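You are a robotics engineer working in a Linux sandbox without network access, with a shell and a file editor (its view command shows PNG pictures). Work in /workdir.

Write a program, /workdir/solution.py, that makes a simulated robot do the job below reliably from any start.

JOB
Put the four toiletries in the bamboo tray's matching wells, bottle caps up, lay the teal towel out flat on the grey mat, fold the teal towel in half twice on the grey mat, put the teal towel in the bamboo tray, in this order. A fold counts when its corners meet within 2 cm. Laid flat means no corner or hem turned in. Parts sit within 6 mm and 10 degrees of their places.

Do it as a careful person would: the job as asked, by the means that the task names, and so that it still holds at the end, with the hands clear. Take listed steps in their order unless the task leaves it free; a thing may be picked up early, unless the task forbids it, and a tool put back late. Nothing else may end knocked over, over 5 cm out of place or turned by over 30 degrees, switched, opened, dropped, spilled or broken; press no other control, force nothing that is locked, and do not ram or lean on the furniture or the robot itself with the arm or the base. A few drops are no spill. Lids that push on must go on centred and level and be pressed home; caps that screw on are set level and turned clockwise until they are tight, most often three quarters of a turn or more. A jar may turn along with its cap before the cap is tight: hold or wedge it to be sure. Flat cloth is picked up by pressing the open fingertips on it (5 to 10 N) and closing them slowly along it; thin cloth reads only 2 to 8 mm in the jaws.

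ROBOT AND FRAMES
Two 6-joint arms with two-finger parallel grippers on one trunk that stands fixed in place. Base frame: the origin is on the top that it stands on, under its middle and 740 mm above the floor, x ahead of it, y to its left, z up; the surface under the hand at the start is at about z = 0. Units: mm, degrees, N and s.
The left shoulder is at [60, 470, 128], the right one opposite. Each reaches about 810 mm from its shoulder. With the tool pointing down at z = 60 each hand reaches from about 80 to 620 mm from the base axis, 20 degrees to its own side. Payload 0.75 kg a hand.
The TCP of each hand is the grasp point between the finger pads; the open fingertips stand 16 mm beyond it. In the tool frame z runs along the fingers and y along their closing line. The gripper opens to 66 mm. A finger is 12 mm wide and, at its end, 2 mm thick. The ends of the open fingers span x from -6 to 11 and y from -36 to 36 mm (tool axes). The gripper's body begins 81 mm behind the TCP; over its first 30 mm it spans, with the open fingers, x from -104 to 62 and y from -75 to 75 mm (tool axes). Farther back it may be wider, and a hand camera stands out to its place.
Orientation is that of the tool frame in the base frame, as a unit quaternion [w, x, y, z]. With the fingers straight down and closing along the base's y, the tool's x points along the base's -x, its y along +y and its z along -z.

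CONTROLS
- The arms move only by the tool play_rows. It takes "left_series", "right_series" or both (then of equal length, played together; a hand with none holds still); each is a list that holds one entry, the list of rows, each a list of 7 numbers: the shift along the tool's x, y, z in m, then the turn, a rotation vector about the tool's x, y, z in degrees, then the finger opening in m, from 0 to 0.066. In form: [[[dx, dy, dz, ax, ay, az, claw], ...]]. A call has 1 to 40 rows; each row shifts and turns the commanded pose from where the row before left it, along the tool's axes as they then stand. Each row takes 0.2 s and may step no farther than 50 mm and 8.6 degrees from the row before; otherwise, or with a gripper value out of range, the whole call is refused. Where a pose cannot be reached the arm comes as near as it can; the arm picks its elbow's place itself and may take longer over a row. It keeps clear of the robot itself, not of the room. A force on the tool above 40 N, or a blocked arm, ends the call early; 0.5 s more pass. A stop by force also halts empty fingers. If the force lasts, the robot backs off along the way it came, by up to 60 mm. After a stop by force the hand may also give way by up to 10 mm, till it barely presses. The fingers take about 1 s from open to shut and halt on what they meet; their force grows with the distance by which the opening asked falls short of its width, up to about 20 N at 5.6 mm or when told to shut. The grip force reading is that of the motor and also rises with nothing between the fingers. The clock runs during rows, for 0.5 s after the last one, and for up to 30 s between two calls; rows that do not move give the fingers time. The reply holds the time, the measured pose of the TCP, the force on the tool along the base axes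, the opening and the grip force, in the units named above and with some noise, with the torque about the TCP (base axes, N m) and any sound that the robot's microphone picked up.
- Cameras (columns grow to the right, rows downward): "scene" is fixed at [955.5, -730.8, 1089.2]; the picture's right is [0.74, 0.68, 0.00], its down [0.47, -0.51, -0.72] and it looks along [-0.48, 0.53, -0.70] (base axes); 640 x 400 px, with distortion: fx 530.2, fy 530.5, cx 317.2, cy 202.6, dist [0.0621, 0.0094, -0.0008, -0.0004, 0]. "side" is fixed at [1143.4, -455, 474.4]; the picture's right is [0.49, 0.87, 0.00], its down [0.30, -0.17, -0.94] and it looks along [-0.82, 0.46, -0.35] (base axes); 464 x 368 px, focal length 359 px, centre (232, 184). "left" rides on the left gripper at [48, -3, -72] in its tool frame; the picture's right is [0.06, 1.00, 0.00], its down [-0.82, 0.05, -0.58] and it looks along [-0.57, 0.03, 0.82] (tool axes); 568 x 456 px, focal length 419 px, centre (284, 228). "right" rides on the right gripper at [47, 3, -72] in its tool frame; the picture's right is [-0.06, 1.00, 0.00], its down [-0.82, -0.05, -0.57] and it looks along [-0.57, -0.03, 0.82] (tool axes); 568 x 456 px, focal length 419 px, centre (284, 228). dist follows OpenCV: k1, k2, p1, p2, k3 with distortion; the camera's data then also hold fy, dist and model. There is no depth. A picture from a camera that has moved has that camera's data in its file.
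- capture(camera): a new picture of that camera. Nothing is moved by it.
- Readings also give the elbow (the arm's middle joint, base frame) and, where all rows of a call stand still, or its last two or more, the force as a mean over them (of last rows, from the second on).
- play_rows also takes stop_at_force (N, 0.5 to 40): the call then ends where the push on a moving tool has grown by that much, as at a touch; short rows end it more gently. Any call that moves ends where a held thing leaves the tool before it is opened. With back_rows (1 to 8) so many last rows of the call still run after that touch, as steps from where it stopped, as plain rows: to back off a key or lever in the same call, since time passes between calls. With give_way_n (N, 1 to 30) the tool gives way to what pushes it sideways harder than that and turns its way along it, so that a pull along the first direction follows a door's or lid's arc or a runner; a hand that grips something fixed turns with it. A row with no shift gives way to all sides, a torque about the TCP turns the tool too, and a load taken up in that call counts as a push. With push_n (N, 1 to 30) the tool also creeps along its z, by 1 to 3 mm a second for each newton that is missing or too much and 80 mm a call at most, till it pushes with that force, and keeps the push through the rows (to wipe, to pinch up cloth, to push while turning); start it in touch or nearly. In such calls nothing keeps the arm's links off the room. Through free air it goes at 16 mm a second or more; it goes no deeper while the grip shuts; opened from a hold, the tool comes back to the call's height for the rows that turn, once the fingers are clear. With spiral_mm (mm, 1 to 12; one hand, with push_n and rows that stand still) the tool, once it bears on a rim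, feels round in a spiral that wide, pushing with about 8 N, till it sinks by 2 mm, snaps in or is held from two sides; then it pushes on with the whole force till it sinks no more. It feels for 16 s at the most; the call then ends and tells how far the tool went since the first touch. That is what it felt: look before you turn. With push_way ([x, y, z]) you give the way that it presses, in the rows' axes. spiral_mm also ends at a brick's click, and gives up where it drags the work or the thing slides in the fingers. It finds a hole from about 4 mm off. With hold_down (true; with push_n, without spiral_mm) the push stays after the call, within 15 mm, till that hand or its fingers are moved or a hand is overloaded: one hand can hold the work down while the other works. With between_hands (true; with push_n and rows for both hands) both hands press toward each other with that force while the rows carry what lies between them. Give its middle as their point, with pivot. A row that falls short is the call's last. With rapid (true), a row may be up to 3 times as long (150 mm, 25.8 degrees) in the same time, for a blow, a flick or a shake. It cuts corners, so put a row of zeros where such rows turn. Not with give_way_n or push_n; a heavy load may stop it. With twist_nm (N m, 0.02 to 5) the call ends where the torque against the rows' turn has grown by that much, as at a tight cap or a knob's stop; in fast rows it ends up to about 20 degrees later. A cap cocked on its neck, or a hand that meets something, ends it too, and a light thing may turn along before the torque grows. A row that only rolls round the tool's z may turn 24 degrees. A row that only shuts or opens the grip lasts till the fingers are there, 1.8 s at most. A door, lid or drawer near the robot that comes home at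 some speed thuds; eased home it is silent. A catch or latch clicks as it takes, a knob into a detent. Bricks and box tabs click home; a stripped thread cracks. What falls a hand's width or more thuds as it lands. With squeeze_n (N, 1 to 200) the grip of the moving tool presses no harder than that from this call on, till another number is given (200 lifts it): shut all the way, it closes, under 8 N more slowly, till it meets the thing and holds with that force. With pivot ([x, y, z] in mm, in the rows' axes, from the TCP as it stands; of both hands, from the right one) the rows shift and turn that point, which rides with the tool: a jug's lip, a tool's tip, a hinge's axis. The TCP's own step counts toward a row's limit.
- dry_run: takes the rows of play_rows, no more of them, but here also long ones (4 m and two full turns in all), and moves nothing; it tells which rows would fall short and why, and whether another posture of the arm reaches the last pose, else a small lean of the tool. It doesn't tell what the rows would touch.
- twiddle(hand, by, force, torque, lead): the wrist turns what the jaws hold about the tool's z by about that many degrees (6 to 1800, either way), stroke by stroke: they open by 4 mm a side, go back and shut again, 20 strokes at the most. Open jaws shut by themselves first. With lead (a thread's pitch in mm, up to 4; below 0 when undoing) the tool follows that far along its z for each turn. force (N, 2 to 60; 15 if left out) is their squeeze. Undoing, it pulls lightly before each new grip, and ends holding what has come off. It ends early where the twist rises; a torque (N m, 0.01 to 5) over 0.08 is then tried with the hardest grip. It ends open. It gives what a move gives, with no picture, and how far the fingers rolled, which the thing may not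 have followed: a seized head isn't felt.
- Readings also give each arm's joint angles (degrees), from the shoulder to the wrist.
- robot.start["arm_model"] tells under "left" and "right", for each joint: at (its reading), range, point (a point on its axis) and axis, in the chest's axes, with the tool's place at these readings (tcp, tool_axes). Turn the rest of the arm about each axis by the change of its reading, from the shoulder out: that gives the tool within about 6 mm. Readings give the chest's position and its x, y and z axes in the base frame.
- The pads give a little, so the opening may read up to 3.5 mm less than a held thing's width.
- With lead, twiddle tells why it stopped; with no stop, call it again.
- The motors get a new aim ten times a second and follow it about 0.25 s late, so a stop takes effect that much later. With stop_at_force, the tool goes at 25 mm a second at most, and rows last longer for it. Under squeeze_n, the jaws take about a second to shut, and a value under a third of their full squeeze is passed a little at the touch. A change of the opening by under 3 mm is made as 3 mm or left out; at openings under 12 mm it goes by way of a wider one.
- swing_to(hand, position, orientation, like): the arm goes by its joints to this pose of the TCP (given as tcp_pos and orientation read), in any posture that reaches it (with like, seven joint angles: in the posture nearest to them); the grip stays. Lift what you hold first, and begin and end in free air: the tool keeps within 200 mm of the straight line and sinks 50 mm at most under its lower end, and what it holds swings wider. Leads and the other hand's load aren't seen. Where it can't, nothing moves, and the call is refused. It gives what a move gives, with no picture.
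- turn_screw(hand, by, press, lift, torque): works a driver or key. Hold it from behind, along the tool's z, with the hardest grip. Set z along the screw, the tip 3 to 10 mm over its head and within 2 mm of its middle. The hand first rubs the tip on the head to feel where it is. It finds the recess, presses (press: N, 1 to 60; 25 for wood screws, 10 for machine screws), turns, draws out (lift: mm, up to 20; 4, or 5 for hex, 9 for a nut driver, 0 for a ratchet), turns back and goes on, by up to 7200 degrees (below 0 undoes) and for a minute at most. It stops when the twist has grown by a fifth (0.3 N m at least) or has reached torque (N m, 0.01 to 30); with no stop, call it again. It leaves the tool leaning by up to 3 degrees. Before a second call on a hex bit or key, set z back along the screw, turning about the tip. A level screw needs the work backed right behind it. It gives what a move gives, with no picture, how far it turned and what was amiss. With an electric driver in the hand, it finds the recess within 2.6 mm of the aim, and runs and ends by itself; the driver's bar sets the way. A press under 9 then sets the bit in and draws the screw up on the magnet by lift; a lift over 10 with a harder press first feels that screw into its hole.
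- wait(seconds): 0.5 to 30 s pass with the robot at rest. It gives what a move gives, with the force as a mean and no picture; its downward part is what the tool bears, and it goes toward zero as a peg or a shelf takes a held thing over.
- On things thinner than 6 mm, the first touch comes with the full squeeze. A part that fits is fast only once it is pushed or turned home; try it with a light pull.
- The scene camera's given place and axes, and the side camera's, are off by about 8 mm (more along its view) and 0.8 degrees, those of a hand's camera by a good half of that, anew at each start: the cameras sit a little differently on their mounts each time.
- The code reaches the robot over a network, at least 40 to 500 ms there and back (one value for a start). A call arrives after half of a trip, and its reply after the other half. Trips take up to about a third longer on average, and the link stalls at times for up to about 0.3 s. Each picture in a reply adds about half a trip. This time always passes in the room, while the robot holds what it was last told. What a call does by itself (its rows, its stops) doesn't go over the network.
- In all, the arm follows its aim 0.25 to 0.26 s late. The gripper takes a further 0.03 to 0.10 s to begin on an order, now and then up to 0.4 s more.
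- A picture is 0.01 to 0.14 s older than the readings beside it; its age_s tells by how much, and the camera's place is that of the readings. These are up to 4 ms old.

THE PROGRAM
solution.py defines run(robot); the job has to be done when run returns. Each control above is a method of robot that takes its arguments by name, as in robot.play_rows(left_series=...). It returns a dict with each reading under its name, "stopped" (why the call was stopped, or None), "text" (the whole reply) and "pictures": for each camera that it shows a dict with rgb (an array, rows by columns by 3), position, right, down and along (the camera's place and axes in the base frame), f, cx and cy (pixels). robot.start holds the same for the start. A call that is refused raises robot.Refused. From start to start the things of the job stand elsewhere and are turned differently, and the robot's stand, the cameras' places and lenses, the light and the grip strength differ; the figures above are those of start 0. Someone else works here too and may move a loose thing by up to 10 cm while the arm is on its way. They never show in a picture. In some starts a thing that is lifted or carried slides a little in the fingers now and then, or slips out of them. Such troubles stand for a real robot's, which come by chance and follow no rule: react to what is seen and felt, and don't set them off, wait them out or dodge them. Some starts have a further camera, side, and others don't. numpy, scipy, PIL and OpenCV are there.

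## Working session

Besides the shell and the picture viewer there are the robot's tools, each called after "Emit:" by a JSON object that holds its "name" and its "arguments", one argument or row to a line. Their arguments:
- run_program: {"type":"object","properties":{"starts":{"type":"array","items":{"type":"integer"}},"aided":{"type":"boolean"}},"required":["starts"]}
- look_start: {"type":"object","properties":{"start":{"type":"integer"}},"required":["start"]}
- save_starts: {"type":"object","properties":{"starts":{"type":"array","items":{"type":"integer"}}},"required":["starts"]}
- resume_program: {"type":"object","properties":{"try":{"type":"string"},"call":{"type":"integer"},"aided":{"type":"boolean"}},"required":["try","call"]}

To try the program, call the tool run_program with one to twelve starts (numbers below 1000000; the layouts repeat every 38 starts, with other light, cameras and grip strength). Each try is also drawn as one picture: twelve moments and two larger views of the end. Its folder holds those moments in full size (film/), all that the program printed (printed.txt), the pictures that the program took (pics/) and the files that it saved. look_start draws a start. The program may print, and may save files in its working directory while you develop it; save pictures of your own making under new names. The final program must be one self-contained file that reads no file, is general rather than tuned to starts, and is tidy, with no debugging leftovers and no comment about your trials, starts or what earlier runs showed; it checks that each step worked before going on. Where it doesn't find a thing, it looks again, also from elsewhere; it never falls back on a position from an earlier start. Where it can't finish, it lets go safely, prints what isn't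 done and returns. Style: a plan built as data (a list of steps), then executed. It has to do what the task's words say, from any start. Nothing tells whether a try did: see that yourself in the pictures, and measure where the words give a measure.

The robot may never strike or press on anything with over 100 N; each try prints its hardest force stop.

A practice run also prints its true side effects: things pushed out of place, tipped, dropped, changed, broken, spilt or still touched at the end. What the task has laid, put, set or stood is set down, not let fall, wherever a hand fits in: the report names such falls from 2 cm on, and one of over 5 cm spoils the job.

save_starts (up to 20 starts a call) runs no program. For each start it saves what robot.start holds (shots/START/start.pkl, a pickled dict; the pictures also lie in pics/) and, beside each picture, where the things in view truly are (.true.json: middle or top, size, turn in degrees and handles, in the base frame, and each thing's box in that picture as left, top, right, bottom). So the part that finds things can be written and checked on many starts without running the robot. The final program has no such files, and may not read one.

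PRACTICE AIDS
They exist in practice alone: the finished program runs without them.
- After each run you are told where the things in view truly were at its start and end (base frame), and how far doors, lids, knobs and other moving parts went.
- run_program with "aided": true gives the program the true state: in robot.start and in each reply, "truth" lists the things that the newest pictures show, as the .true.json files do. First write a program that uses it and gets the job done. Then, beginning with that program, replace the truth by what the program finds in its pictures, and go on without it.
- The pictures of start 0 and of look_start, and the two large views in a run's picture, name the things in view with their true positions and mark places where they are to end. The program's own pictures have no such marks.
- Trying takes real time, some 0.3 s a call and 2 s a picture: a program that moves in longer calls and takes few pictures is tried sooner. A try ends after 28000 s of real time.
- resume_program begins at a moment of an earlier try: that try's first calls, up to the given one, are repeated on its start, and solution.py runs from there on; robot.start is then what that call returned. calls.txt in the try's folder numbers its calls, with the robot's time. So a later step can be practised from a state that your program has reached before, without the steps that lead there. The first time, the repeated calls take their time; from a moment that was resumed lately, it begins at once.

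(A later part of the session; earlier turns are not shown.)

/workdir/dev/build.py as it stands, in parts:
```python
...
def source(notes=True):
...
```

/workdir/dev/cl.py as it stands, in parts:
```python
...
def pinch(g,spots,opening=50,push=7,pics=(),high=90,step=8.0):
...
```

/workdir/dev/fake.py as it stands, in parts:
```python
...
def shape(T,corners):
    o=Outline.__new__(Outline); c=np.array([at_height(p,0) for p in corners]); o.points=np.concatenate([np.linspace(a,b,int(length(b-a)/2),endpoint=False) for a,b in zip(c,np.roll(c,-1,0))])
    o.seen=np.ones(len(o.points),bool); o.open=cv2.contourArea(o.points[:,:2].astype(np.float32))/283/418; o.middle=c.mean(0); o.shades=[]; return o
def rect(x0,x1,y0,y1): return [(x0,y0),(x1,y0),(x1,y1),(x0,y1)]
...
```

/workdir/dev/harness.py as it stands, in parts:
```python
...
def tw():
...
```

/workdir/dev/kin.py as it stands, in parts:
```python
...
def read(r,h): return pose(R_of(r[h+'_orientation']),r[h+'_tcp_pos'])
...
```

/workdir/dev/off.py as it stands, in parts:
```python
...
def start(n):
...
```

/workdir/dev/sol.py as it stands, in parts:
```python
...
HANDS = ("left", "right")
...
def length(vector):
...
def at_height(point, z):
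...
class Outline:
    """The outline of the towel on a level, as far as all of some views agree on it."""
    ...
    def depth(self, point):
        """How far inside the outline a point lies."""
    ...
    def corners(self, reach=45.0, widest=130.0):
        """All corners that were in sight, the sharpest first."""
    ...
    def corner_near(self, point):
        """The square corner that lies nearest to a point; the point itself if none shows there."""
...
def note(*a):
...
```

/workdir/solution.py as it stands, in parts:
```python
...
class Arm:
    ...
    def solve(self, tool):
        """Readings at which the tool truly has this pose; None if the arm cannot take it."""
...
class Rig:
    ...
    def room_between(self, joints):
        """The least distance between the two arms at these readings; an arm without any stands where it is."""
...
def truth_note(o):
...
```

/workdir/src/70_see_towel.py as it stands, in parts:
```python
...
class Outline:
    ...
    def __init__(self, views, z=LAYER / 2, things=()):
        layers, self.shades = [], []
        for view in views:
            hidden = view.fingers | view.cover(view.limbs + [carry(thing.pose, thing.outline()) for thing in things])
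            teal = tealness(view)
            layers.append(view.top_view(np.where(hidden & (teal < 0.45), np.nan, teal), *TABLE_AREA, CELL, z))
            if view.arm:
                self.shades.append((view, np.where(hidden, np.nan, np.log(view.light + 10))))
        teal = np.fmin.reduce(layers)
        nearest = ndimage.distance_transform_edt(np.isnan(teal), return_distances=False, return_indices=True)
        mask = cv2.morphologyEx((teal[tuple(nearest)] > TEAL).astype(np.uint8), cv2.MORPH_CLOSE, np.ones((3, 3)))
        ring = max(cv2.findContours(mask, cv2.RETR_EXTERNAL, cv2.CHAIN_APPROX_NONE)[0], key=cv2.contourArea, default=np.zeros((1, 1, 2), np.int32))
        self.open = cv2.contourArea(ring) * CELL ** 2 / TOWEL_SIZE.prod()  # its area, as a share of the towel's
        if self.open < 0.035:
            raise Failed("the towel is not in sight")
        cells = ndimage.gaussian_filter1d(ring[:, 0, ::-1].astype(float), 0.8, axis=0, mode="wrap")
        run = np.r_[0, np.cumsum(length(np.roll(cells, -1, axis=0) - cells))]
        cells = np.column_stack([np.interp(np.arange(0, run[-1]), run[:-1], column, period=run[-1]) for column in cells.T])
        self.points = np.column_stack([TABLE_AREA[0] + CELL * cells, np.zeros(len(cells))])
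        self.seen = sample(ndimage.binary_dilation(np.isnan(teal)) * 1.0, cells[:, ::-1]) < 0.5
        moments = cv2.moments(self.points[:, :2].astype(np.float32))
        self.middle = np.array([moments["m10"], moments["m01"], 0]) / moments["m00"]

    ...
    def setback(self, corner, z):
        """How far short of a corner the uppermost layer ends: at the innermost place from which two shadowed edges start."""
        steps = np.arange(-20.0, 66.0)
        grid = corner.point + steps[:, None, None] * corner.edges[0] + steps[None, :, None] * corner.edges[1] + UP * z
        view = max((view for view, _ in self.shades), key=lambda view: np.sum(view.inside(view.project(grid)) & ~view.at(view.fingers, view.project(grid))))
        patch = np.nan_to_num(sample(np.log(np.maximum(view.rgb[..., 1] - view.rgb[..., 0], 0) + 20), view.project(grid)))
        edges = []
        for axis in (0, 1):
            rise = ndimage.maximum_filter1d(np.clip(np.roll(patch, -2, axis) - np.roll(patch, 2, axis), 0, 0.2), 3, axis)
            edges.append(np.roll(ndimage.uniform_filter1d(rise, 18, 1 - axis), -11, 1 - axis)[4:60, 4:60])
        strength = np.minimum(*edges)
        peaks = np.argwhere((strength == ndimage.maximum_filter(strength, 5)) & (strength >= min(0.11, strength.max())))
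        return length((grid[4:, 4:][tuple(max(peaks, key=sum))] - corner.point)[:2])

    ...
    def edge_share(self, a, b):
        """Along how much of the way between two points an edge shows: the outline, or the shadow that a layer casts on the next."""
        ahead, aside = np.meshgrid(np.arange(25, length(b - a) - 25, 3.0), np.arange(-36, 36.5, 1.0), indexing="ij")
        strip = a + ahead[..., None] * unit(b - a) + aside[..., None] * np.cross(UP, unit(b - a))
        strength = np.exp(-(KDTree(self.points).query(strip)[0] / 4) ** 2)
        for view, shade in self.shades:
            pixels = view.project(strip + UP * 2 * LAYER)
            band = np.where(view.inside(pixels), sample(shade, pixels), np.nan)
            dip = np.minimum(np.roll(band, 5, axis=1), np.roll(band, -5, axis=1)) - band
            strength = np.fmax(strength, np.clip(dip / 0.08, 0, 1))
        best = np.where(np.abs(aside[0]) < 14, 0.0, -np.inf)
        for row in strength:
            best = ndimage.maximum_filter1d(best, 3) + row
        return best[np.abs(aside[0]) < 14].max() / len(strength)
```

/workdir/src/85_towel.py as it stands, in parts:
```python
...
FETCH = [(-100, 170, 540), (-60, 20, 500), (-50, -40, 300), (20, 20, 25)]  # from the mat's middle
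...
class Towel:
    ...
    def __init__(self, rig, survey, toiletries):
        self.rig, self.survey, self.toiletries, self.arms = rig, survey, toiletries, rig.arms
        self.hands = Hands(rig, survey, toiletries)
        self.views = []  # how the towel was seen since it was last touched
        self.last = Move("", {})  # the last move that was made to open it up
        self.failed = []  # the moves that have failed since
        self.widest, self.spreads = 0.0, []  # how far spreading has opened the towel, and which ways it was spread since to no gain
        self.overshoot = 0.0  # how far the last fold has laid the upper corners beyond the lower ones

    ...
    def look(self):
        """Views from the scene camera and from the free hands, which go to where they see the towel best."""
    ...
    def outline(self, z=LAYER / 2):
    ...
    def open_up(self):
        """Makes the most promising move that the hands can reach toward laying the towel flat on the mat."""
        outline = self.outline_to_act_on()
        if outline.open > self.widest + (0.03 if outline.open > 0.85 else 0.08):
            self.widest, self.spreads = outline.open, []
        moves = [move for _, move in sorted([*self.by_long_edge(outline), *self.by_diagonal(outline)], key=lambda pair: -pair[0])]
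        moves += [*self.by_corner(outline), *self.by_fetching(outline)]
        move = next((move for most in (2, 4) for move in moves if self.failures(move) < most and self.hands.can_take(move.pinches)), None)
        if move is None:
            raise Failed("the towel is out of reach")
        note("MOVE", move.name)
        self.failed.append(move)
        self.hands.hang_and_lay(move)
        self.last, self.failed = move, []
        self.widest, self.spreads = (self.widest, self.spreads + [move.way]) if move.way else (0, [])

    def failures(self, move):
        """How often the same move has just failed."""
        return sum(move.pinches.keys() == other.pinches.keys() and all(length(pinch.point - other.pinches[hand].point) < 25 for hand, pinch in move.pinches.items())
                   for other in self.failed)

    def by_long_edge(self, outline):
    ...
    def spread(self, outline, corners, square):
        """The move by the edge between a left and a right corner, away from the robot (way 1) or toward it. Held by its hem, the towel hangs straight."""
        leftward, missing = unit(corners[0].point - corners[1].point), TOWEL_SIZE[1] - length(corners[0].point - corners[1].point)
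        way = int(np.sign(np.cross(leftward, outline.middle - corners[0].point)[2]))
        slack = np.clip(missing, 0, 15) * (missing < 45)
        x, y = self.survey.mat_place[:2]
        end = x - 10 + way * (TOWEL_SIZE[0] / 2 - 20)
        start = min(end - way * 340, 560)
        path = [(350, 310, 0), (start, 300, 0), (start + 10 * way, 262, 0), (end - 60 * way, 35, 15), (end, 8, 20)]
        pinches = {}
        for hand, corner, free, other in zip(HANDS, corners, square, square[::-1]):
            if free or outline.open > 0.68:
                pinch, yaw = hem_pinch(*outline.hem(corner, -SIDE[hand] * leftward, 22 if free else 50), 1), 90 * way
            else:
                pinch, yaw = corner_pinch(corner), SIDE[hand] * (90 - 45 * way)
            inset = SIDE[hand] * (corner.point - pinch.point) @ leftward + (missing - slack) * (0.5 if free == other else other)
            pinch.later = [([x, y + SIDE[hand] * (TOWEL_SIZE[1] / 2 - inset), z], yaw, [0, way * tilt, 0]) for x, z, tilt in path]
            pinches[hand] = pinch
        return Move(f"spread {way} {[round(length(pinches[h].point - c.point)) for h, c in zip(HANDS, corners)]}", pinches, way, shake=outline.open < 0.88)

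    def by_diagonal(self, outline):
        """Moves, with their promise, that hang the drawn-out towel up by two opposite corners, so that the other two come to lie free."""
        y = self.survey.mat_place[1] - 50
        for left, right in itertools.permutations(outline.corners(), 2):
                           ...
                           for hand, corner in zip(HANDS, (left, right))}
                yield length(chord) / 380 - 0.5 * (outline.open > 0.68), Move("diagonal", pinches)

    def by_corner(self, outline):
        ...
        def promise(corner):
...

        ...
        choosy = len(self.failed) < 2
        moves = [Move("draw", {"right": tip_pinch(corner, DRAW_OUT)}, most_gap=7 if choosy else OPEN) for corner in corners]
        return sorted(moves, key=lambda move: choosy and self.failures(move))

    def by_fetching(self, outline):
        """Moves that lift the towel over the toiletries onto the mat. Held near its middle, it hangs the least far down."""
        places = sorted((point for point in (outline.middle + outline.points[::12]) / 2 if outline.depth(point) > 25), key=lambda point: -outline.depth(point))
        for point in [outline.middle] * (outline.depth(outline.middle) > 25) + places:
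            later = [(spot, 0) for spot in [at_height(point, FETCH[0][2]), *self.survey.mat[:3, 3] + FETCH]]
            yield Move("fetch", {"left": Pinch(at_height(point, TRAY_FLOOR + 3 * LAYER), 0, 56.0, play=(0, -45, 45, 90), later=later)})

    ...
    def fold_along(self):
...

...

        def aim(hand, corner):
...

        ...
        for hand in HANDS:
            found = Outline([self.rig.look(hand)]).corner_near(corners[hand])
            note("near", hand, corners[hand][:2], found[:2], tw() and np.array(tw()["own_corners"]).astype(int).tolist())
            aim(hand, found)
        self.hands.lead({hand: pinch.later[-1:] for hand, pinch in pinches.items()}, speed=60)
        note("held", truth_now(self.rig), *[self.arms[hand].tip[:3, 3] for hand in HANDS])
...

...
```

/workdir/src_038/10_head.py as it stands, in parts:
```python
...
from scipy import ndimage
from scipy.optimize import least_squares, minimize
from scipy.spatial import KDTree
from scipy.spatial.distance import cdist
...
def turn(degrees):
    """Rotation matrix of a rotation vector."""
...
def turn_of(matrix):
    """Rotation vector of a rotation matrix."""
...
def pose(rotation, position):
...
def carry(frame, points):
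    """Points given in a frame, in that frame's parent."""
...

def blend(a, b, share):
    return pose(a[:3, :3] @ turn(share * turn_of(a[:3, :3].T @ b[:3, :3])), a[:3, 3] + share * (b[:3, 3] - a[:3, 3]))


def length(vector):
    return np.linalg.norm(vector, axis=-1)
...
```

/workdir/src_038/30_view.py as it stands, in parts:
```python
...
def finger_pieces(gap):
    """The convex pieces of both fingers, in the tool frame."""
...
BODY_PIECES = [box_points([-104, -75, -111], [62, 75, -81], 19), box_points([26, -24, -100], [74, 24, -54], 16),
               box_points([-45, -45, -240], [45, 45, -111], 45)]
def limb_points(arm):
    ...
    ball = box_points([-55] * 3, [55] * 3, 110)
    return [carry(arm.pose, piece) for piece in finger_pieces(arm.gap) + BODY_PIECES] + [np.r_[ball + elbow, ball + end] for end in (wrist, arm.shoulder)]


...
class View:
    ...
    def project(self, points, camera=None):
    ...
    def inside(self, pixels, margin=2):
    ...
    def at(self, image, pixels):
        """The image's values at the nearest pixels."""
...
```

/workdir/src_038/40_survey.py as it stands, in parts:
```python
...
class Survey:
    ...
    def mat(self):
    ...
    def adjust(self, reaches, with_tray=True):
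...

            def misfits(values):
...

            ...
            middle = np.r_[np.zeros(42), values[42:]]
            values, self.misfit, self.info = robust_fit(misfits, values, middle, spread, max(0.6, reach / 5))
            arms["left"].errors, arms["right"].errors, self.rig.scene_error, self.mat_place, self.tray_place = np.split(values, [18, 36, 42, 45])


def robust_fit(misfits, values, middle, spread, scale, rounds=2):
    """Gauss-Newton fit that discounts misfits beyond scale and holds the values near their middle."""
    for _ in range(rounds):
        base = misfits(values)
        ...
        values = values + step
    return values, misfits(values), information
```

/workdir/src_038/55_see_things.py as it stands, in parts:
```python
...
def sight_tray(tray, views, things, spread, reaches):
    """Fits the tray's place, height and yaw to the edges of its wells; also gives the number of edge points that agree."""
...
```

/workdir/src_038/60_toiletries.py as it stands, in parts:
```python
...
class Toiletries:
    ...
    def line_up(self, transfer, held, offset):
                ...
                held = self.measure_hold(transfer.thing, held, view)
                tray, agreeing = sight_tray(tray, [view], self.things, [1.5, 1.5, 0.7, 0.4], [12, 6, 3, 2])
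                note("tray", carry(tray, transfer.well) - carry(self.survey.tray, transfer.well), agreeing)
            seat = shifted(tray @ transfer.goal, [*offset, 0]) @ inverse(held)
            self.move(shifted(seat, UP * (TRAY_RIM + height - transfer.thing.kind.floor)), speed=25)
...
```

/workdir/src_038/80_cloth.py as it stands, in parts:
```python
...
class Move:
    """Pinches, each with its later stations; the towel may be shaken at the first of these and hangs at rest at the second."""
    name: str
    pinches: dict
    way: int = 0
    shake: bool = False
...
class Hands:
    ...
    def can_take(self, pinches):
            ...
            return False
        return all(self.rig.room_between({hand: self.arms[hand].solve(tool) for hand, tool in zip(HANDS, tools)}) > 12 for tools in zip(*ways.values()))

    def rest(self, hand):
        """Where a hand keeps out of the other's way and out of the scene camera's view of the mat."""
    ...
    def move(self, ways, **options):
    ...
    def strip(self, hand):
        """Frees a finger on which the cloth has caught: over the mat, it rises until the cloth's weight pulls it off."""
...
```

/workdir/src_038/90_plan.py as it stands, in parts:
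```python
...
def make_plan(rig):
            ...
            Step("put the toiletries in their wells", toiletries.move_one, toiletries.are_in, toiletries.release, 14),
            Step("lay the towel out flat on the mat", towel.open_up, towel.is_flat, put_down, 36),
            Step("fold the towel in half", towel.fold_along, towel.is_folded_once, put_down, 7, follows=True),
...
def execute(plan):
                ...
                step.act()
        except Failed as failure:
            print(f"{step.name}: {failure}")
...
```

```bash
cd /workdir && cat src/50_things.py src/55_see_things.py
```

```text
# ---------------------------------------------------------------- toiletries: shapes and grasps

def rounded_box(size, radius):
    """Points on the corners of a box with rounded edges that stands on the origin."""
    ball = np.array([along(yaw) * np.cos(tilt) + UP * np.sin(tilt) for yaw in range(0, 360, 30) for tilt in np.radians(range(-90, 91, 30))])
    corners = np.array(list(itertools.product((-1, 1), repeat=3))) * (np.array(size) / 2 - radius) + UP * size[2] / 2
    return (corners[:, None] + radius * ball).reshape(-1, 3)


def rings(*profile):
    return np.array([radius * along(yaw) + UP * z for radius, z in profile for yaw in range(0, 360, 10)])


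@dataclass(frozen=True, eq=False)
class Kind:
    """A toiletry. Its own frame lies in the middle of its foot and has the tray's axes when it stands in its well."""
    name: str
    size: tuple
    parts: list  # convex parts, each in front of the next: (points, colours)
    badge: tuple  # the colour that gives it away, and how high that is
    wells: list
    floor: float
    grip_height: float
    grip_yaws: tuple
    round: bool = False


SOAP = Kind("soap", (62.0, 46.0, 22.0), [(rounded_box((62, 46, 22), 2.5), ["pink"])], ("pink", 18.0), [SOAP_WELL], 16.0, 11.0, (0, 180))
CARTON = Kind("toothpaste", (20.0, 40.0, 75.0), [(rounded_box((20, 40, 0.2), 0.1) + UP * 74.8, ["white"]),
                                                  (rounded_box((20, 40, 75), 0.8), ["white", "red"])], ("red", 68.0),
              [CARTON_WELL], TRAY_FLOOR, 38.0, (0, 90, 180, 270))
BOTTLE = Kind("shampoo", (30.0, 30.0, 78.0), [(rings((9.6, 62.5), (9.6, 77.2), (8.8, 78)), ["white"]),
                                               (rings((14.5, 0), (15, 0.5), (15, 54.8), (10, 62.5)), ["glossy"])], ("green", 38.0),
              BOTTLE_WELLS, TRAY_FLOOR, 32.0, tuple(range(0, 360, 15)), round=True)
KINDS = (BOTTLE, SOAP, CARTON)
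FINGER_ROOM = 9.0
FINGER_POINTS = np.array([piece[i] + share * (piece[j] - piece[i]) for piece in FINGER_PIECES for share in np.linspace(0, 1, 6)
                          for i in range(len(piece) - 4) for j in range(i // 4 * 4 + 4, i // 4 * 4 + 8)])
BODY_POINTS = np.concatenate(BODY_PIECES)


def hand_points(opening):
    """Points on the outside of a hand, in its tool frame."""
    finger = FINGER_POINTS + [0, opening / 2, 0]
    return np.r_[finger, finger * [1, -1, 1], BODY_POINTS]


@dataclass(eq=False)
class Thing:
    kind: Kind
    pose: np.ndarray

    @property
    def middle(self):
        return carry(self.pose, [0, 0, self.kind.size[2] / 2])

    @property
    def upright(self):
        return self.pose[2, 2] > np.cos(np.radians(8))

    def resting(self, level=0.0):
        """The same thing, raised or lowered to touch a level."""
        lowest = min(carry(self.pose, points)[:, 2].min() for points, _ in self.kind.parts)
        return Thing(self.kind, shifted(self.pose, UP * (level - lowest)))

    def outline(self):
        """Points on its outside, in its own frame."""
        x, y, z = self.kind.size
        points = box_points([-x / 2, -y / 2, 0], [x / 2, y / 2, z], 10)
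        if self.kind.round:
            points[:, :2] *= np.minimum(1, x / 2 / np.maximum(length(points[:, :2]), 1))[:, None]
        return points

    def distance(self, points):
        half = np.array(self.kind.size) / 2
        local = np.abs(carry(inverse(self.pose), points) - [0, 0, half[2]])
        if self.kind.round:
            local[..., 0], local[..., 1] = length(local[..., :2]), 0
        return length(np.maximum(local - half, 0)) + np.minimum((local - half).max(axis=-1), 0)

    def width(self, tool):
        """Its width along a tool's closing line."""
        line = np.abs(self.pose[:3, :3].T @ tool[:3, 1])
        return self.kind.size[0] + line[2] * self.kind.size[2] / 2 if self.kind.round else float(line @ self.kind.size)


def clearance(points, things, tray):
    """The least distance of points from the things, the tray and the wall; negative under the table's top."""
    local = carry(inverse(tray), points)
    over_rim = np.maximum(local[:, 2] - TRAY_RIM, 0)
    outside = length(np.maximum(np.abs(local[:, :2]) - TRAY_HALF, 0))
    in_bay = np.maximum(np.min(np.array(TOWEL_BAY_SIZE) / 2 - np.abs(local[:, :2] - TOWEL_BAY[:2]), axis=1), 0)
    over_floor = local[:, 2] - TRAY_FLOOR * (outside == 0)
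    return min([np.hypot(outside + in_bay, over_rim).min(), 3 * over_floor.min(), tray[1, 3] + WALL_BEYOND_TRAY - points[:, 1].max()]
               + [thing.distance(points).min() for thing in things])


# ---------------------------------------------------------------- toiletries in pictures

@dataclass
class Contour:
    """A stretch of a thing's outline in one view: points in the thing's frame, the way out in the picture, the colour inside."""
    view: View
    points: np.ndarray
    normals: np.ndarray
    paint: np.ndarray
    hidden: np.ndarray

    def contrast(self, pixels, width):
        """How well edges at these pixels fit the thing, from 0 to 1, and whether they can be seen."""
        inner, outer = pixels - width * self.normals, pixels + width * self.normals
        step = length(self.view.at(self.view.tones, inner) - self.view.at(self.view.tones, outer))
        seen = self.view.inside(outer, 0) & ~self.view.at(self.hidden, pixels)
        return np.minimum(step / 0.3, 1) * self.view.at(self.paint, inner) * seen, seen

    def edges(self, frame, reach):
        """The sharpest edge across each point: the indices of the points that have one, and its pixels."""
        pixels = self.view.project(carry(frame, self.points))
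        steps = np.arange(-reach - 1.5, reach + 1.51, 0.5)
        lines = pixels + self.normals * steps[:, None, None]
        tones = np.stack([sample(self.view.tones[..., k], lines) for k in range(3)], axis=-1)
        slope = length(tones[4:] - tones[:-4])
        fitting = self.contrast(lines[3:-3], 2.5)[0] > 0.25
        peaks = slope[1:-1] * fitting * (slope[1:-1] >= np.maximum(slope[:-2], slope[2:]))
        best = np.argmax(np.minimum(peaks, 0.25) / (1 + (steps[3:-3, None] / reach) ** 2), axis=0)
        index = np.arange(len(pixels))
        before, peak, after = (slope[best + k, index] for k in range(3))
        offset = steps[best + 3] + 0.25 * (before - after) / np.minimum(before - 2 * peak + after, -1e-6)
        found = peaks[best, index] > 0.06
        return index[found], (pixels + self.normals * offset[:, None])[found]


def contours(kind, frame, view, others=(), count=60):
    """The outlines of a thing's parts in a view, leaving out what a part in front or another thing covers."""
    camera = view.pose
    if carry(inverse(camera), frame[:3, 3])[2] < 20:
        return []
    nearer = [thing for thing in others if length(thing.middle - camera[:3, 3]) < length(Thing(kind, frame).middle - camera[:3, 3])]
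    aside = np.abs(carry(view.arm.mount() @ inverse(camera) @ frame, kind.parts[-1][0])[:, 1]).max() > view.gap / 2 + 6
    hidden = view.fingers & aside | view.cover([carry(thing.pose, thing.outline()) for thing in nearer])
    sunk = abs(frame[2, 3] - kind.floor) < 3.5 and frame[2, 2] > 0.98
    result, front = [], None
    from_above = carry(inverse(frame), camera[:3, 3])[2] > kind.size[2] + 10
    for points, colours in kind.parts if from_above or kind.round else kind.parts[-1:]:
        pixels = view.project(carry(frame, points), camera).astype(np.float32)
        ring = cv2.convexHull(pixels, returnPoints=False)[:, 0]
        ring = np.r_[ring, ring[0]]
        sides = np.diff(pixels[ring], axis=0)
        run = np.r_[0, np.cumsum(length(sides))]
        marks = (np.arange(count) + 0.5) / count * run[-1]
        spots = np.column_stack([np.interp(marks, run, column) for column in points[ring].T])
        normals = unit(sides[np.searchsorted(run, marks) - 1, ::-1] * [1, -1])
        shown = np.array([front is None or cv2.pointPolygonTest(front, pixel.tolist(), True) < -3 for pixel in view.project(carry(frame, spots), camera)])
        if sunk:
            shown &= carry(frame, spots)[:, 2] > TRAY_RIM
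        result.append(Contour(view, spots[shown], normals[shown], np.any([view.paint[colour] for colour in colours], axis=0), hidden))
        front = pixels[ring]
    return result


def match(kind, frame, views, shifts, width, others=()):
    """For each shift of a thing, the share of its outline that the views bear out, less when little of it is in sight."""
    total, seen = np.zeros(len(shifts)), np.zeros(len(shifts))
    for view in views:
        for contour in contours(kind, frame, view, others):
            fit, sight = contour.contrast(view.project(carry(frame, contour.points) + shifts[:, None]), width)
            total, seen = total + fit.sum(axis=1), seen + sight.sum(axis=1)
    return total / np.maximum(seen, 20 + 20 * len(kind.parts))


def search(kind, frames, axes, reach, views, width, others=()):
    """The poses, each at its best shift along two axes by up to reach, with the best one first."""
    nearest = min(length(view.pose[:3, 3] - Thing(kind, frames[0]).middle) / view.focal[0] for view in views)
    steps = np.linspace(-reach, reach, 2 * int(reach / (1.1 * width * nearest)) + 3)
    shifts = np.stack(np.meshgrid(steps, steps), axis=-1).reshape(-1, 2) @ axes
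    scores = np.array([match(kind, frame, views, shifts, width, others) for frame in frames])
    return [shifted(frames[k], shifts[scores[k].argmax()]) for k in np.argsort(-scores.max(axis=1))]


def refine(kind, frame, axes, spread, views, others=(), reaches=(6, 3, 2)):
    """Fits a thing's pose to the edges in the views; spread tells how far it may shift and turn along the axes.

    Gives the pose and the share of its outline that is borne out.
    """
    pivot = pose(axes, Thing(kind, frame).middle)

    def placed(values):
        return pivot @ nudge(values) @ inverse(pivot) @ frame

    values = np.zeros(6)
    for reach in reaches:
        found = [(contour, *contour.edges(placed(values), reach)) for view in views for contour in contours(kind, placed(values), view, others)]

        def misfits(values):
            return np.concatenate([np.zeros(0)] + [
                np.sum((contour.view.project(carry(placed(values), contour.points[index])) - pixels) * contour.normals[index], axis=1)
                for contour, index, pixels in found])

        values = robust_fit(misfits, values, np.zeros(6), np.array(spread, float), max(0.7, reach / 4))[0]
    return placed(values), match(kind, placed(values), views, np.zeros((1, 3)), 2.0, others)[0]


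def resting_poses(kind, place, fallen):
    """The ways in which a thing may stand at a place or, if it has fallen, lie or lean there."""
    if not fallen:
        return [pose(spin(2, np.radians(yaw)), place) for yaw in range(0, 1 if kind.round else 180, 10)]
    frames = []
    for axis, tilt in itertools.product(range(2 - kind.round), np.radians([18, 36, 54, 72, 90] + [105] * kind.round)):
        tipped = Thing(kind, pose(spin(axis, tilt), np.zeros(3))).resting(place[2])
        frames += [flat_pose(*place[:2], yaw) @ shifted(tipped.pose, -at_height(tipped.middle, 0)) for yaw in range(0, 360, 15)]
    return frames


def locate(kind, frames, reach, views, others=(), width=3.0):
    """A resting thing near one of some poses, and how well the views bear it out."""
    results = []
    for frame in search(kind, frames, np.eye(3)[:2], reach, views, width, others)[:1 + len(frames) // 40]:
        if frame[2, 2] > 0.999:
            spread = [10, 10, 0.7, 0.3, 0.3, 0.01 if kind.round else 10]
        else:
            spread = [10, 10, 6, 10, 10, 10] if len(views) > 1 else [10, 10, 2, 3, 3, 10]
        results.append(refine(kind, frame, np.eye(3), spread, views, others, (2 * width, width, 3, 2)))
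    frame, score = max(results, key=lambda pair: pair[1])
    if kind is CARTON and frame[2, 2] < 0.5:
        frame = max((frame, frame @ pose(spin(0, np.pi), UP * kind.size[2])), key=lambda option: band_seen(option, views))
    return Thing(kind, frame), score


def band_seen(frame, views):
    """How much red the views show round the top end of the carton."""
    band = carry(frame, [[x, y, CARTON.badge[1]] for x in (-10, 10) for y in (-12, 0, 12)])
    return sum(view.at(view.paint["red"], view.project(band)).sum() for view in views)


def badges(kind, view, fallen, known):
    """Places on the table where a view shows the colour of a kind of thing, other than on the known things."""
    colour, height = kind.badge[0], min(kind.size) if fallen else kind.badge[1]
    covered = view.cover([carry(thing.pose, thing.outline()) for thing in known])
    mask = cv2.morphologyEx((view.paint[colour] & ~view.fingers & ~covered).astype(np.uint8), cv2.MORPH_OPEN, np.ones((3, 3)))
    count, labels, stats, centres = cv2.connectedComponentsWithStats(cv2.morphologyEx(mask, cv2.MORPH_CLOSE, np.ones((15, 15))))
    places = [view.ground(centres[k], height) for k in range(1, count)]
    return [at_height(place, 0) for place, area in zip(places, stats[1:, cv2.CC_STAT_AREA])
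            if 40 < area * (length(place - view.pose[:3, 3]) / view.focal[0]) ** 2 < 8000]


def white_posts(views, known):
    """Places where the views show something white and as tall as the carton standing: its band shows only from two sides."""
    step, votes = 5.0, 0
    for view in views:
        hidden = view.fingers | view.cover([carry(thing.pose, thing.outline()) for thing in known])
        bright = view.light > 0.9 * np.median(np.r_[view.light[view.yellow > 0.15], 100])
        foot, top = (view.top_view(np.where(hidden, np.nan, paint), *TABLE_AREA, step, z)
                     for paint, z in ((view.paint["white"], 8), (view.paint["white"] & bright, CARTON.size[2])))
        votes = votes + np.nan_to_num(np.minimum(foot, top) - 0.5)
    labels, count = ndimage.label(votes > 0.4)
    cells = [np.argwhere(labels == k + 1) for k in range(count)]
    return [at_height(TABLE_AREA[0] + step * group.mean(axis=0), 0) for group in cells if 300 < len(group) * step ** 2 < 2500]


def sight_tray(tray, views, things, spread, reaches):
    """Fits the tray's place, height and yaw to the edges of its wells; also gives the number of edge points that agree."""
    hidden = [view.fingers | view.cover([carry(thing.pose, points) for thing in things for points, _ in thing.kind.parts]) for view in views]
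    pivot = pose(np.eye(3), carry(tray, CARTON_WELL))

    def placed(values):
        return pivot @ pose(spin(2, np.radians(values[3])), values[:3]) @ inverse(pivot) @ tray

    values = np.zeros(4)
    for reach in reaches:
        found = [view.find_edges(CLOSE_TRAY_EDGES.moved(placed(values)), view.pose, reach, well_border, mask) for view, mask in zip(views, hidden)]

        def misfits(values):
            return np.concatenate([np.sum((view.project(carry(placed(values), CLOSE_TRAY_EDGES.points[index])) - pixels) * normals, axis=1)
                                   for view, (index, pixels, normals) in zip(views, found)])

        values, misfit, _ = robust_fit(misfits, values, np.zeros(4), np.array(spread, float), max(0.7, reach / 5))
    return placed(values), int(np.sum(np.abs(misfit) < 1.5))
```

```bash
cd /workdir && cp -r src src_040 && python3 - <<'E'
def sub(p,*pairs):
    s=open(p).read()
    for a,b in pairs:
        assert a in s,(p,a); s=s.replace(a,b)
    open(p,'w').write(s)
sub('src/40_survey.py',('values, self.misfit, self.info = robust_fit(misfits, values, middle, spread, max(0.6, reach / 5))','values = robust_fit(misfits, values, middle, spread, max(0.6, reach / 5))'),
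    ('    return values, misfits(values), information','    return values'),('scale, rounds=2):','scale):'),('for _ in range(rounds):','for _ in range(2):'))
sub('src/55_see_things.py',('max(0.7, reach / 4))[0]','max(0.7, reach / 4))'),('values, misfit, _ = robust_fit','values = robust_fit'),('np.abs(misfit) < 1.5','np.abs(misfits(values)) < 1.5'),
    ('count, labels, stats, centres =','count, _, stats, centres ='))
sub('src/80_cloth.py',('    name: str\n    pinches: dict\n','    pinches: dict\n'))
sub('src/85_towel.py',('Move("", {})','Move({})'),
    ('''Move(f"spread {way} {[round(length(pinches[h].point - c.point)) for h, c in zip(HANDS, corners)]}", pinches, way''','Move(pinches, way'),
    ('Move("diagonal", pinches)','Move(pinches)'),('Move("draw", {','Move({'),
    ('note("MOVE", move.name)','note("MOVE", f"spread{move.way}" if move.way else "diagonal" if len(move.pinches) == 2 else "draw" if "right" in move.pinches else "fetch")'),
    ('''        places = sorted((point for point in (outline.middle + outline.points[::12]) / 2 if outline.depth(point) > 25), key=lambda point: -outline.depth(point))
        for point in [outline.middle] * (outline.depth(outline.middle) > 25) + places:
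            later = [(spot, 0) for spot in [at_height(point, FETCH[0][2]), *self.survey.mat[:3, 3] + FETCH]]
            yield Move("fetch", {"left"''','''        for point in sorted([outline.middle, *(outline.middle + outline.points[::20]) / 2], key=outline.depth, reverse=True):
            later = [(spot, 0) for spot in [at_height(point, FETCH[0][2]), *self.survey.mat[:3, 3] + FETCH]]
            yield Move({"left"'''),
    ('''            found = Outline([self.rig.look(hand)]).corner_near(corners[hand])
            note("near", hand, corners[hand][:2], found[:2], tw() and np.array(tw()["own_corners"]).astype(int).tolist())
            aim(hand, found)
''','''            aim(hand, Outline([self.rig.look(hand)]).corner_near(corners[hand]))
            note("near", hand, corners[hand][:2], tw() and np.array(tw()["own_corners"]).astype(int).tolist())
'''))
sub('src/90_plan.py',('put_down, 36)','put_down, 60)'),('except Failed as failure:','except (Failed, ValueError) as failure:'))
E
cat > dev/lint.py <<'E'
import ast,re,sys,collections
sys.path.insert(0,'/workdir/dev'); from build import source
s=source(False); t=ast.parse(s); words=collections.Counter(re.findall(r'[A-Za-z_]\w*',re.sub(r'""".*?"""|#.*?\n','',s,flags=re.S)))
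for n in ast.walk(t):
    if isinstance(n,(ast.FunctionDef,ast.ClassDef)) and words[n.name]<2 and not n.name.startswith('__'): print('unused def',n.name)
    if isinstance(n,ast.Attribute) and isinstance(n.ctx,ast.Store) and not any(isinstance(m,ast.Attribute) and m.attr==n.attr and isinstance(m.ctx,ast.Load) for m in ast.walk(t)): print('unused attr',n.attr)
    if isinstance(n,ast.FunctionDef):
        st={m.id for m in ast.walk(n) if isinstance(m,ast.Name) and isinstance(m.ctx,ast.Store)}|{a.arg for a in n.args.args}; ld={m.id for m in ast.walk(n) if isinstance(m,ast.Name) and isinstance(m.ctx,ast.Load)}
        if st-ld-{'_','self'}: print('unused local',n.name,st-ld-{'_','self'})
for n in t.body:
    if isinstance(n,ast.Assign):
        for m in ast.walk(n.targets[0]):
            if isinstance(m,ast.Name) and words[m.id]<2: print('unused const',m.id)
    if isinstance(n,(ast.Import,ast.ImportFrom)):
        for a in n.names:
            if words[a.asname or a.name]<2: print('unused import',a.name)
import builtins
defined={m.id for m in ast.walk(t) if isinstance(m,ast.Name) and isinstance(m.ctx,ast.Store)}|{n.name for n in ast.walk(t) if isinstance(n,(ast.FunctionDef,ast.ClassDef,ast.ExceptHandler))}|{a.arg for a in ast.walk(t) if isinstance(a,ast.arg)}|{a.asname or a.name for a in ast.walk(t) if isinstance(a,ast.alias)}|set(dir(builtins))
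print('undefined',{m.id for m in ast.walk(t) if isinstance(m,ast.Name)}-defined)
L=s.split('\n'); print(len(L),'lines'); 
for i,l in enumerate(L):
    if len(l)>150: print(i+1,len(l),l.strip()[:90])
E
python3 dev/lint.py
```

```text
unused def blend
unused local line_up {'agreeing'}
unused import least_squares
unused import minimize
undefined set()
2024 lines
385 154 return [carry(arm.pose, piece) for piece in finger_pieces(arm.gap) + BODY_PIECES] + [np.r_
859 154 shown = np.array([front is None or cv2.pointPolygonTest(front, pixel.tolist(), True) < -3 
1439 156 view = max((view for view, _ in self.shades), key=lambda view: np.sum(view.inside(view.pro
1593 152 return all(self.rig.room_between({hand: self.arms[hand].solve(tool) for hand, tool in zip(
1823 164 return sum(move.pinches.keys() == other.pinches.keys() and all(length(pinch.point - other.
1842 154 """The move by the edge between a left and a right corner, away from the robot (way 1) or 
```

```bash
cd /workdir && python3 - <<'E'
def sub(p,*pairs):
    s=open(p).read()
    for a,b in pairs:
        assert a in s,(p,a); s=s.replace(a,b)
    open(p,'w').write(s)
sub('src/10_head.py',('from scipy.optimize import least_squares, minimize\n',''),('''def blend(a, b, share):
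    return pose(a[:3, :3] @ turn(share * turn_of(a[:3, :3].T @ b[:3, :3])), a[:3, 3] + share * (b[:3, 3] - a[:3, 3]))


''',''))
sub('src/60_toiletries.py',('''                tray, agreeing = sight_tray(tray, [view], self.things, [1.5, 1.5, 0.7, 0.4], [12, 6, 3, 2])
                note("tray", carry(tray, transfer.well) - carry(self.survey.tray, transfer.well), agreeing)
''','''                tray = sight_tray(tray, [view], self.things, [1.5, 1.5, 0.7, 0.4], [12, 6, 3, 2])[0]
                note("tray", carry(tray, transfer.well) - carry(self.survey.tray, transfer.well))
'''))
sub('src/30_view.py',('''    return [carry(arm.pose, piece) for piece in finger_pieces(arm.gap) + BODY_PIECES] + [np.r_[ball + elbow, ball + end] for end in (wrist, arm.shoulder)]
''','''    hand = [carry(arm.pose, piece) for piece in finger_pieces(arm.gap) + BODY_PIECES]
    return hand + [np.r_[ball + elbow, ball + end] for end in (wrist, arm.shoulder)]
'''),('\n# ------','\n\n# ------'))
sub('src/55_see_things.py',('''        shown = np.array([front is None or cv2.pointPolygonTest(front, pixel.tolist(), True) < -3 for pixel in view.project(carry(frame, spots), camera)])
''','''        shown = np.array([front is None or cv2.pointPolygonTest(front, pixel.tolist(), True) < -3
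                          for pixel in view.project(carry(frame, spots), camera)])
'''))
sub('src/70_see_towel.py',('''        view = max((view for view, _ in self.shades), key=lambda view: np.sum(view.inside(view.project(grid)) & ~view.at(view.fingers, view.project(grid))))
''','''        view = max(self.shades, key=lambda view: np.sum(view.inside(view.project(grid)) & ~view.at(view.fingers, view.project(grid))))
'''),('layers, self.shades = [], []','layers, self.shades = [], {}'),('self.shades.append((view, np.where(hidden, np.nan, np.log(view.light + 10))))','self.shades[view] = np.where(hidden, np.nan, np.log(view.light + 10))'),
 ('for view, shade in self.shades:','for view, shade in self.shades.items():'))
sub('src/80_cloth.py',('''        return all(self.rig.room_between({hand: self.arms[hand].solve(tool) for hand, tool in zip(HANDS, tools)}) > 12 for tools in zip(*ways.values()))
''','''        return all(self.rig.room_between({hand: self.arms[hand].solve(tool) for hand, tool in zip(HANDS, tools)}) > 12
                   for tools in zip(*ways.values()))
'''))
sub('src/85_towel.py',('''        return sum(move.pinches.keys() == other.pinches.keys() and all(length(pinch.point - other.pinches[hand].point) < 25 for hand, pinch in move.pinches.items())
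                   for other in self.failed)
''','''        return sum(all(length(pinch.point - other.pinches[hand].point) < 25 for hand, pinch in move.pinches.items())
                   for other in self.failed if other.pinches.keys() == move.pinches.keys())
'''),('''"""The move by the edge between a left and a right corner, away from the robot (way 1) or toward it. Held by its hem, the towel hangs straight."""''','''"""The move that spreads the towel by the edge between a left and a right corner, away from the robot (way 1) or toward it."""'''))
E
sed -i 's/o.shades=\[\]/o.shades={}/; s/Move(.., *{})/Move({})/' dev/fake.py; python3 dev/lint.py; python3 dev/build.py; timeout 550 python3 dev/fake.py runs/029_start28 2>&1 | grep -v pinch; grep -c "note(" solution.py; grep -n -B3 -A2 "^# ------" solution.py | head -30; sed -n '/laying out, folding/,$p' solution.py | head -120
```

```text
undefined set()
2023 lines
runs/029_start28 384.7981037809015 20.928830039504486
      MOVE draw
  ok draw 1.3 room 143
      MOVE diagonal
  ok diag 1.7 room 60
      MOVE spread1
  ok spread 1.4 room 59
      MOVE spread-1
  ok spread2 0.7 room 17
  ok fold1 0.3 room 9
  ok fold2 0.3 room 165
  ok pack 0.6 room 10
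  ok strip left 0.1 room 144
  ok strip right 0.1 room 162
      MOVE fetch
  ok fetch 2.0 room 23
0
23-    """A step could not be done."""
24-
25-
26:# ---------------------------------------------------------------- geometry
27-
28-def spin(axis, angle):
--
103-    return turn(lean * axis) @ spin(2, np.radians(yaw)) @ np.diag([-1.0, 1.0, -1.0])
104-
105-
106:# ---------------------------------------------------------------- arms
107-
108-UPPER_ARM = np.array([59.55, 0.0, 300.0])
--
351-
352-
353-
354:# ---------------------------------------------------------------- pictures
355-
356-FINGER_PIECES = [np.array([[x, y, z] for z, xs, ys in piece for x in xs for y in ys], float) for piece in (
--
538-    return Edges(centre + radius * outward, np.cross(UP, outward), outward)
539-
540-
541:# ---------------------------------------------------------------- the mat, the tray and the arms' errors
542-
543-MAT_SIZE = np.array([340.0, 470.0])
--
701-    return values
702-
# ---------------------------------------------------------------- laying out, folding and packing the towel

DRAW_OUT = [([265, 30, 470], 30), ([240, 110, 505], 30), ([277, -15, 395], 30), ([353, -265, 170], 15), ([385, -370, 62], 15), ([402, -425, 20], 15)]
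FETCH = [(-100, 170, 540), (-60, 20, 500), (-50, -40, 300), (20, 20, 25)]  # from the mat's middle
FIRST_ARC = [(0.15, 65, 0), (0.5, 95, 0), (0.82, 70, 0), (1, 22, 20)]  # share of the way, height, tilt
SECOND_ARC = [(0.1, 80, 2), (0.3, 135, 6), (0.5, 150, 10), (0.7, 125, 14), (0.87, 75, 17), (1, 30, 20)]
# The folded towel is carried near the corner where all four meet, and hangs aslant from there. Each station has the fingertips' place
# from the middle of the towel as it lies, with x toward the second fold, then the hand's tilt about y and its slant about x.
HANG_UP = [(-30, -16, 110, 0, 15), (35, 19, 260, 0, 29), (35, 19, 300, 0, 29)]
LAY_DOWN = [(108, 12, 300, 0, 29), (108, 12, 230, 0, 29), (107, 12, 168, 0, 29), (-20, -30, 80, 25, 12), (-49, -40, 56, 35, 3), (-52, -41, 30, 40, 0)]
BAY_VIEW = (-70, 30, 280, 0, -15)
SHORT_OF_CORNER = {"left": 30, "right": 33}  # where a hand lets go in the first fold, for the hem to come down on the lower one
MOST_SETBACK = 18.0


class Towel:
    """Lays the towel out on the mat, folds it and puts it in the tray."""

    def __init__(self, rig, survey, toiletries):
        self.rig, self.survey, self.toiletries, self.arms = rig, survey, toiletries, rig.arms
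        self.hands = Hands(rig, survey, toiletries)
        self.views = []  # how the towel was seen since it was last touched
        self.last = Move({})  # the last move that was made to open it up
        self.failed = []  # the moves that have failed since
        self.widest, self.spreads = 0.0, []  # how far spreading has opened the towel, and which ways it was spread since to no gain
        self.overshoot = 0.0  # how far the last fold has laid the upper corners beyond the lower ones

    # ------------------------------------------------------------ looking

    def look(self):
        """Views from the scene camera and from the free hands, which go to where they see the towel best."""
        try:
            points = Outline([self.rig.look("scene")], things=self.toiletries.things).points
        except Failed:
            points = carry(self.survey.mat, [[-140, -450, 0], [140, 400, 0]])
        x = np.clip(points[:, 0].min() - 20, 170, 330)
        ys = {"left": np.clip(points[:, 1].max() - 80, 100, 500), "right": np.clip(points[:, 1].min() + 80, -500, -160)}
        free = self.hands.free
        self.hands.travel({hand: self.arms[hand].leant([x, ys[hand], 250], pointing()) for hand in free}, {hand: OPEN for hand in free})
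        scene = self.rig.look("scene")
        for hand in free:
            below = scene.project(self.arms[hand].tip[:3, 3] + box_points([-30, -40, -70], [30, 40, -20], 10))
            if np.mean((scene.at(tealness(scene), below) > TEAL) & scene.inside(below)) > 0.15 and not self.hands.holds:
                self.hands.strip(hand)
                raise Failed("the towel has caught on a finger")
        views = [scene] + [self.rig.look(hand) for hand in free]
        return views

    def outline(self, z=LAYER / 2):
        self.views = self.views or self.look()
        return Outline(self.views, z, self.toiletries.things)

    def outline_to_act_on(self, z=LAYER / 2):
        outline, self.views = self.outline(z), []
        return outline

    @property
    def bay(self):
        return self.survey.tray @ pose(np.eye(3), at_height(TOWEL_BAY, 0))

    def is_flat(self):
        outline = self.outline()
        return outline.open > 0.93 and outline.is_oblong((265, 301), (400, 436), 20, 16) and outline.lies_within(self.survey.mat, MAT_SIZE)

    def is_folded_once(self):
        return self.outline(LAYER).is_oblong((122, 150), (400, 434), 16, 20) and self.overshoot < 6

    def is_folded_twice(self):
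        outline = self.outline(2 * LAYER)
        return (outline.lies_within(self.survey.mat, MAT_SIZE) and outline.is_oblong((126, 162), (182, 220), 18, 28)
                and self.overshoot < 17 and outline.setback(outline.quad()[0][3], 25) < MOST_SETBACK)

    def is_packed(self):
        outline = self.outline(TRAY_FLOOR + 2 * LAYER)
        return (outline.lies_within(self.bay, np.add(TOWEL_BAY_SIZE, 10)) and outline.is_oblong((168, 228), (120, 168), 20, 32)
                and outline.setback(outline.quad()[0][0], 30) < MOST_SETBACK)

    # ------------------------------------------------------------ laying it flat

    def open_up(self):
        """Makes the most promising move that the hands can reach toward laying the towel flat on the mat."""
        outline = self.outline_to_act_on()
        if outline.open > self.widest + (0.03 if outline.open > 0.85 else 0.08):
            self.widest, self.spreads = outline.open, []
        moves = [move for _, move in sorted([*self.by_long_edge(outline), *self.by_diagonal(outline)], key=lambda pair: -pair[0])]
        moves += [*self.by_corner(outline), *self.by_fetching(outline)]
        move = next((move for most in (2, 4) for move in moves if self.failures(move) < most and self.hands.can_take(move.pinches)), None)
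        if move is None:
            raise Failed("the towel is out of reach")
        self.failed.append(move)
        self.hands.hang_and_lay(move)
        self.last, self.failed = move, []
        self.widest, self.spreads = (self.widest, self.spreads + [move.way]) if move.way else (0, [])

    def failures(self, move):
        """How often the same move has just failed."""
        return sum(all(length(pinch.point - other.pinches[hand].point) < 25 for hand, pinch in move.pinches.items())
                   for other in self.failed if other.pinches.keys() == move.pinches.keys())

    def by_long_edge(self, outline):
        """Moves, with their promise, that hang the towel up by an uncovered long edge and spread it on the mat."""
        after_diagonal = len(self.last.pinches) == 2 and not self.last.way
        for left, right in itertools.permutations([corner for corner in outline.corners() if corner.angle < 128], 2):
            chord = left.point - right.point
            square = [corner.square and (corner.edges @ unit(way * chord)).max() > 0.88 for corner, way in ((left, -1), (right, 1))]
            if not ((315 if outline.open > 0.7 else 365) < length(chord) < 440 and chord[1] > 0 and any(square)):
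                continue
            if all(square) and length(chord) < 375:
                square = [abs(a.angle - 90) < abs(b.angle - 90) for a, b in ((left, right), (right, left))]
            move, share = self.spread(outline, (left, right), square), outline.edge_share(left.point, right.point)
            if share > (0.5 if after_diagonal else 0.7) and self.spreads.count(move.way) < (3 if outline.open > 0.88 else 1):
                odd = abs(length(chord) - TOWEL_SIZE[1]) / 200 + min(abs(corner.angle - 90) for corner in (left, right)) / 40
                yield share + 0.3 * sum(square) - 0.3 * (move.way == self.last.way) - odd, move

    def spread(self, outline, corners, square):
        """The move that spreads the towel by the edge between a left and a right corner, away from the robot (way 1) or toward it."""
        leftward, missing = unit(corners[0].point - corners[1].point), TOWEL_SIZE[1] - length(corners[0].point - corners[1].point)
        way = int(np.sign(np.cross(leftward, outline.middle - corners[0].point)[2]))
        slack = np.clip(missing, 0, 15) * (missing < 45)
        x, y = self.survey.mat_place[:2]
```

```bash
cd /workdir && python3 - <<'E'
p='src/30_view.py'; s=open(p).read(); s='\n\n'+s.lstrip('\n'); open(p,'w').write(s)
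p='src/85_towel.py'; s=open(p).read()
a='''        views = [scene] + [self.rig.look(hand) for hand in free]
        note("look", truth_note(Outline(views, things=self.toiletries.things)))
        return views
'''
assert a in s
s=s.replace(a,'''        return [scene] + [self.rig.look(hand) for hand in free]
''').replace('''        self.views = self.views or self.look()
''','''        note("look", truth_note(Outline(self.__dict__.__setitem__("views", self.look()) or self.views, things=self.toiletries.things))) if not self.views else 0
        self.views = self.views or self.look()
''')
open(p,'w').write(s)
E
python3 dev/build.py; python3 dev/lint.py; python3 - <<'E'
import re
s=open('/workdir/solution.py').read()
print([s[:m.start()].count('\n') for m in re.finditer(r'\n\n\n\n',s)], [s[:m.start()].count('\n') for m in re.finditer(r'[^\n]\n\n# -----',s)])
E
cp solution.py sol_v1.py; cp -r src src_v1
```

```text
undefined set()
2022 lines
[349] []
```

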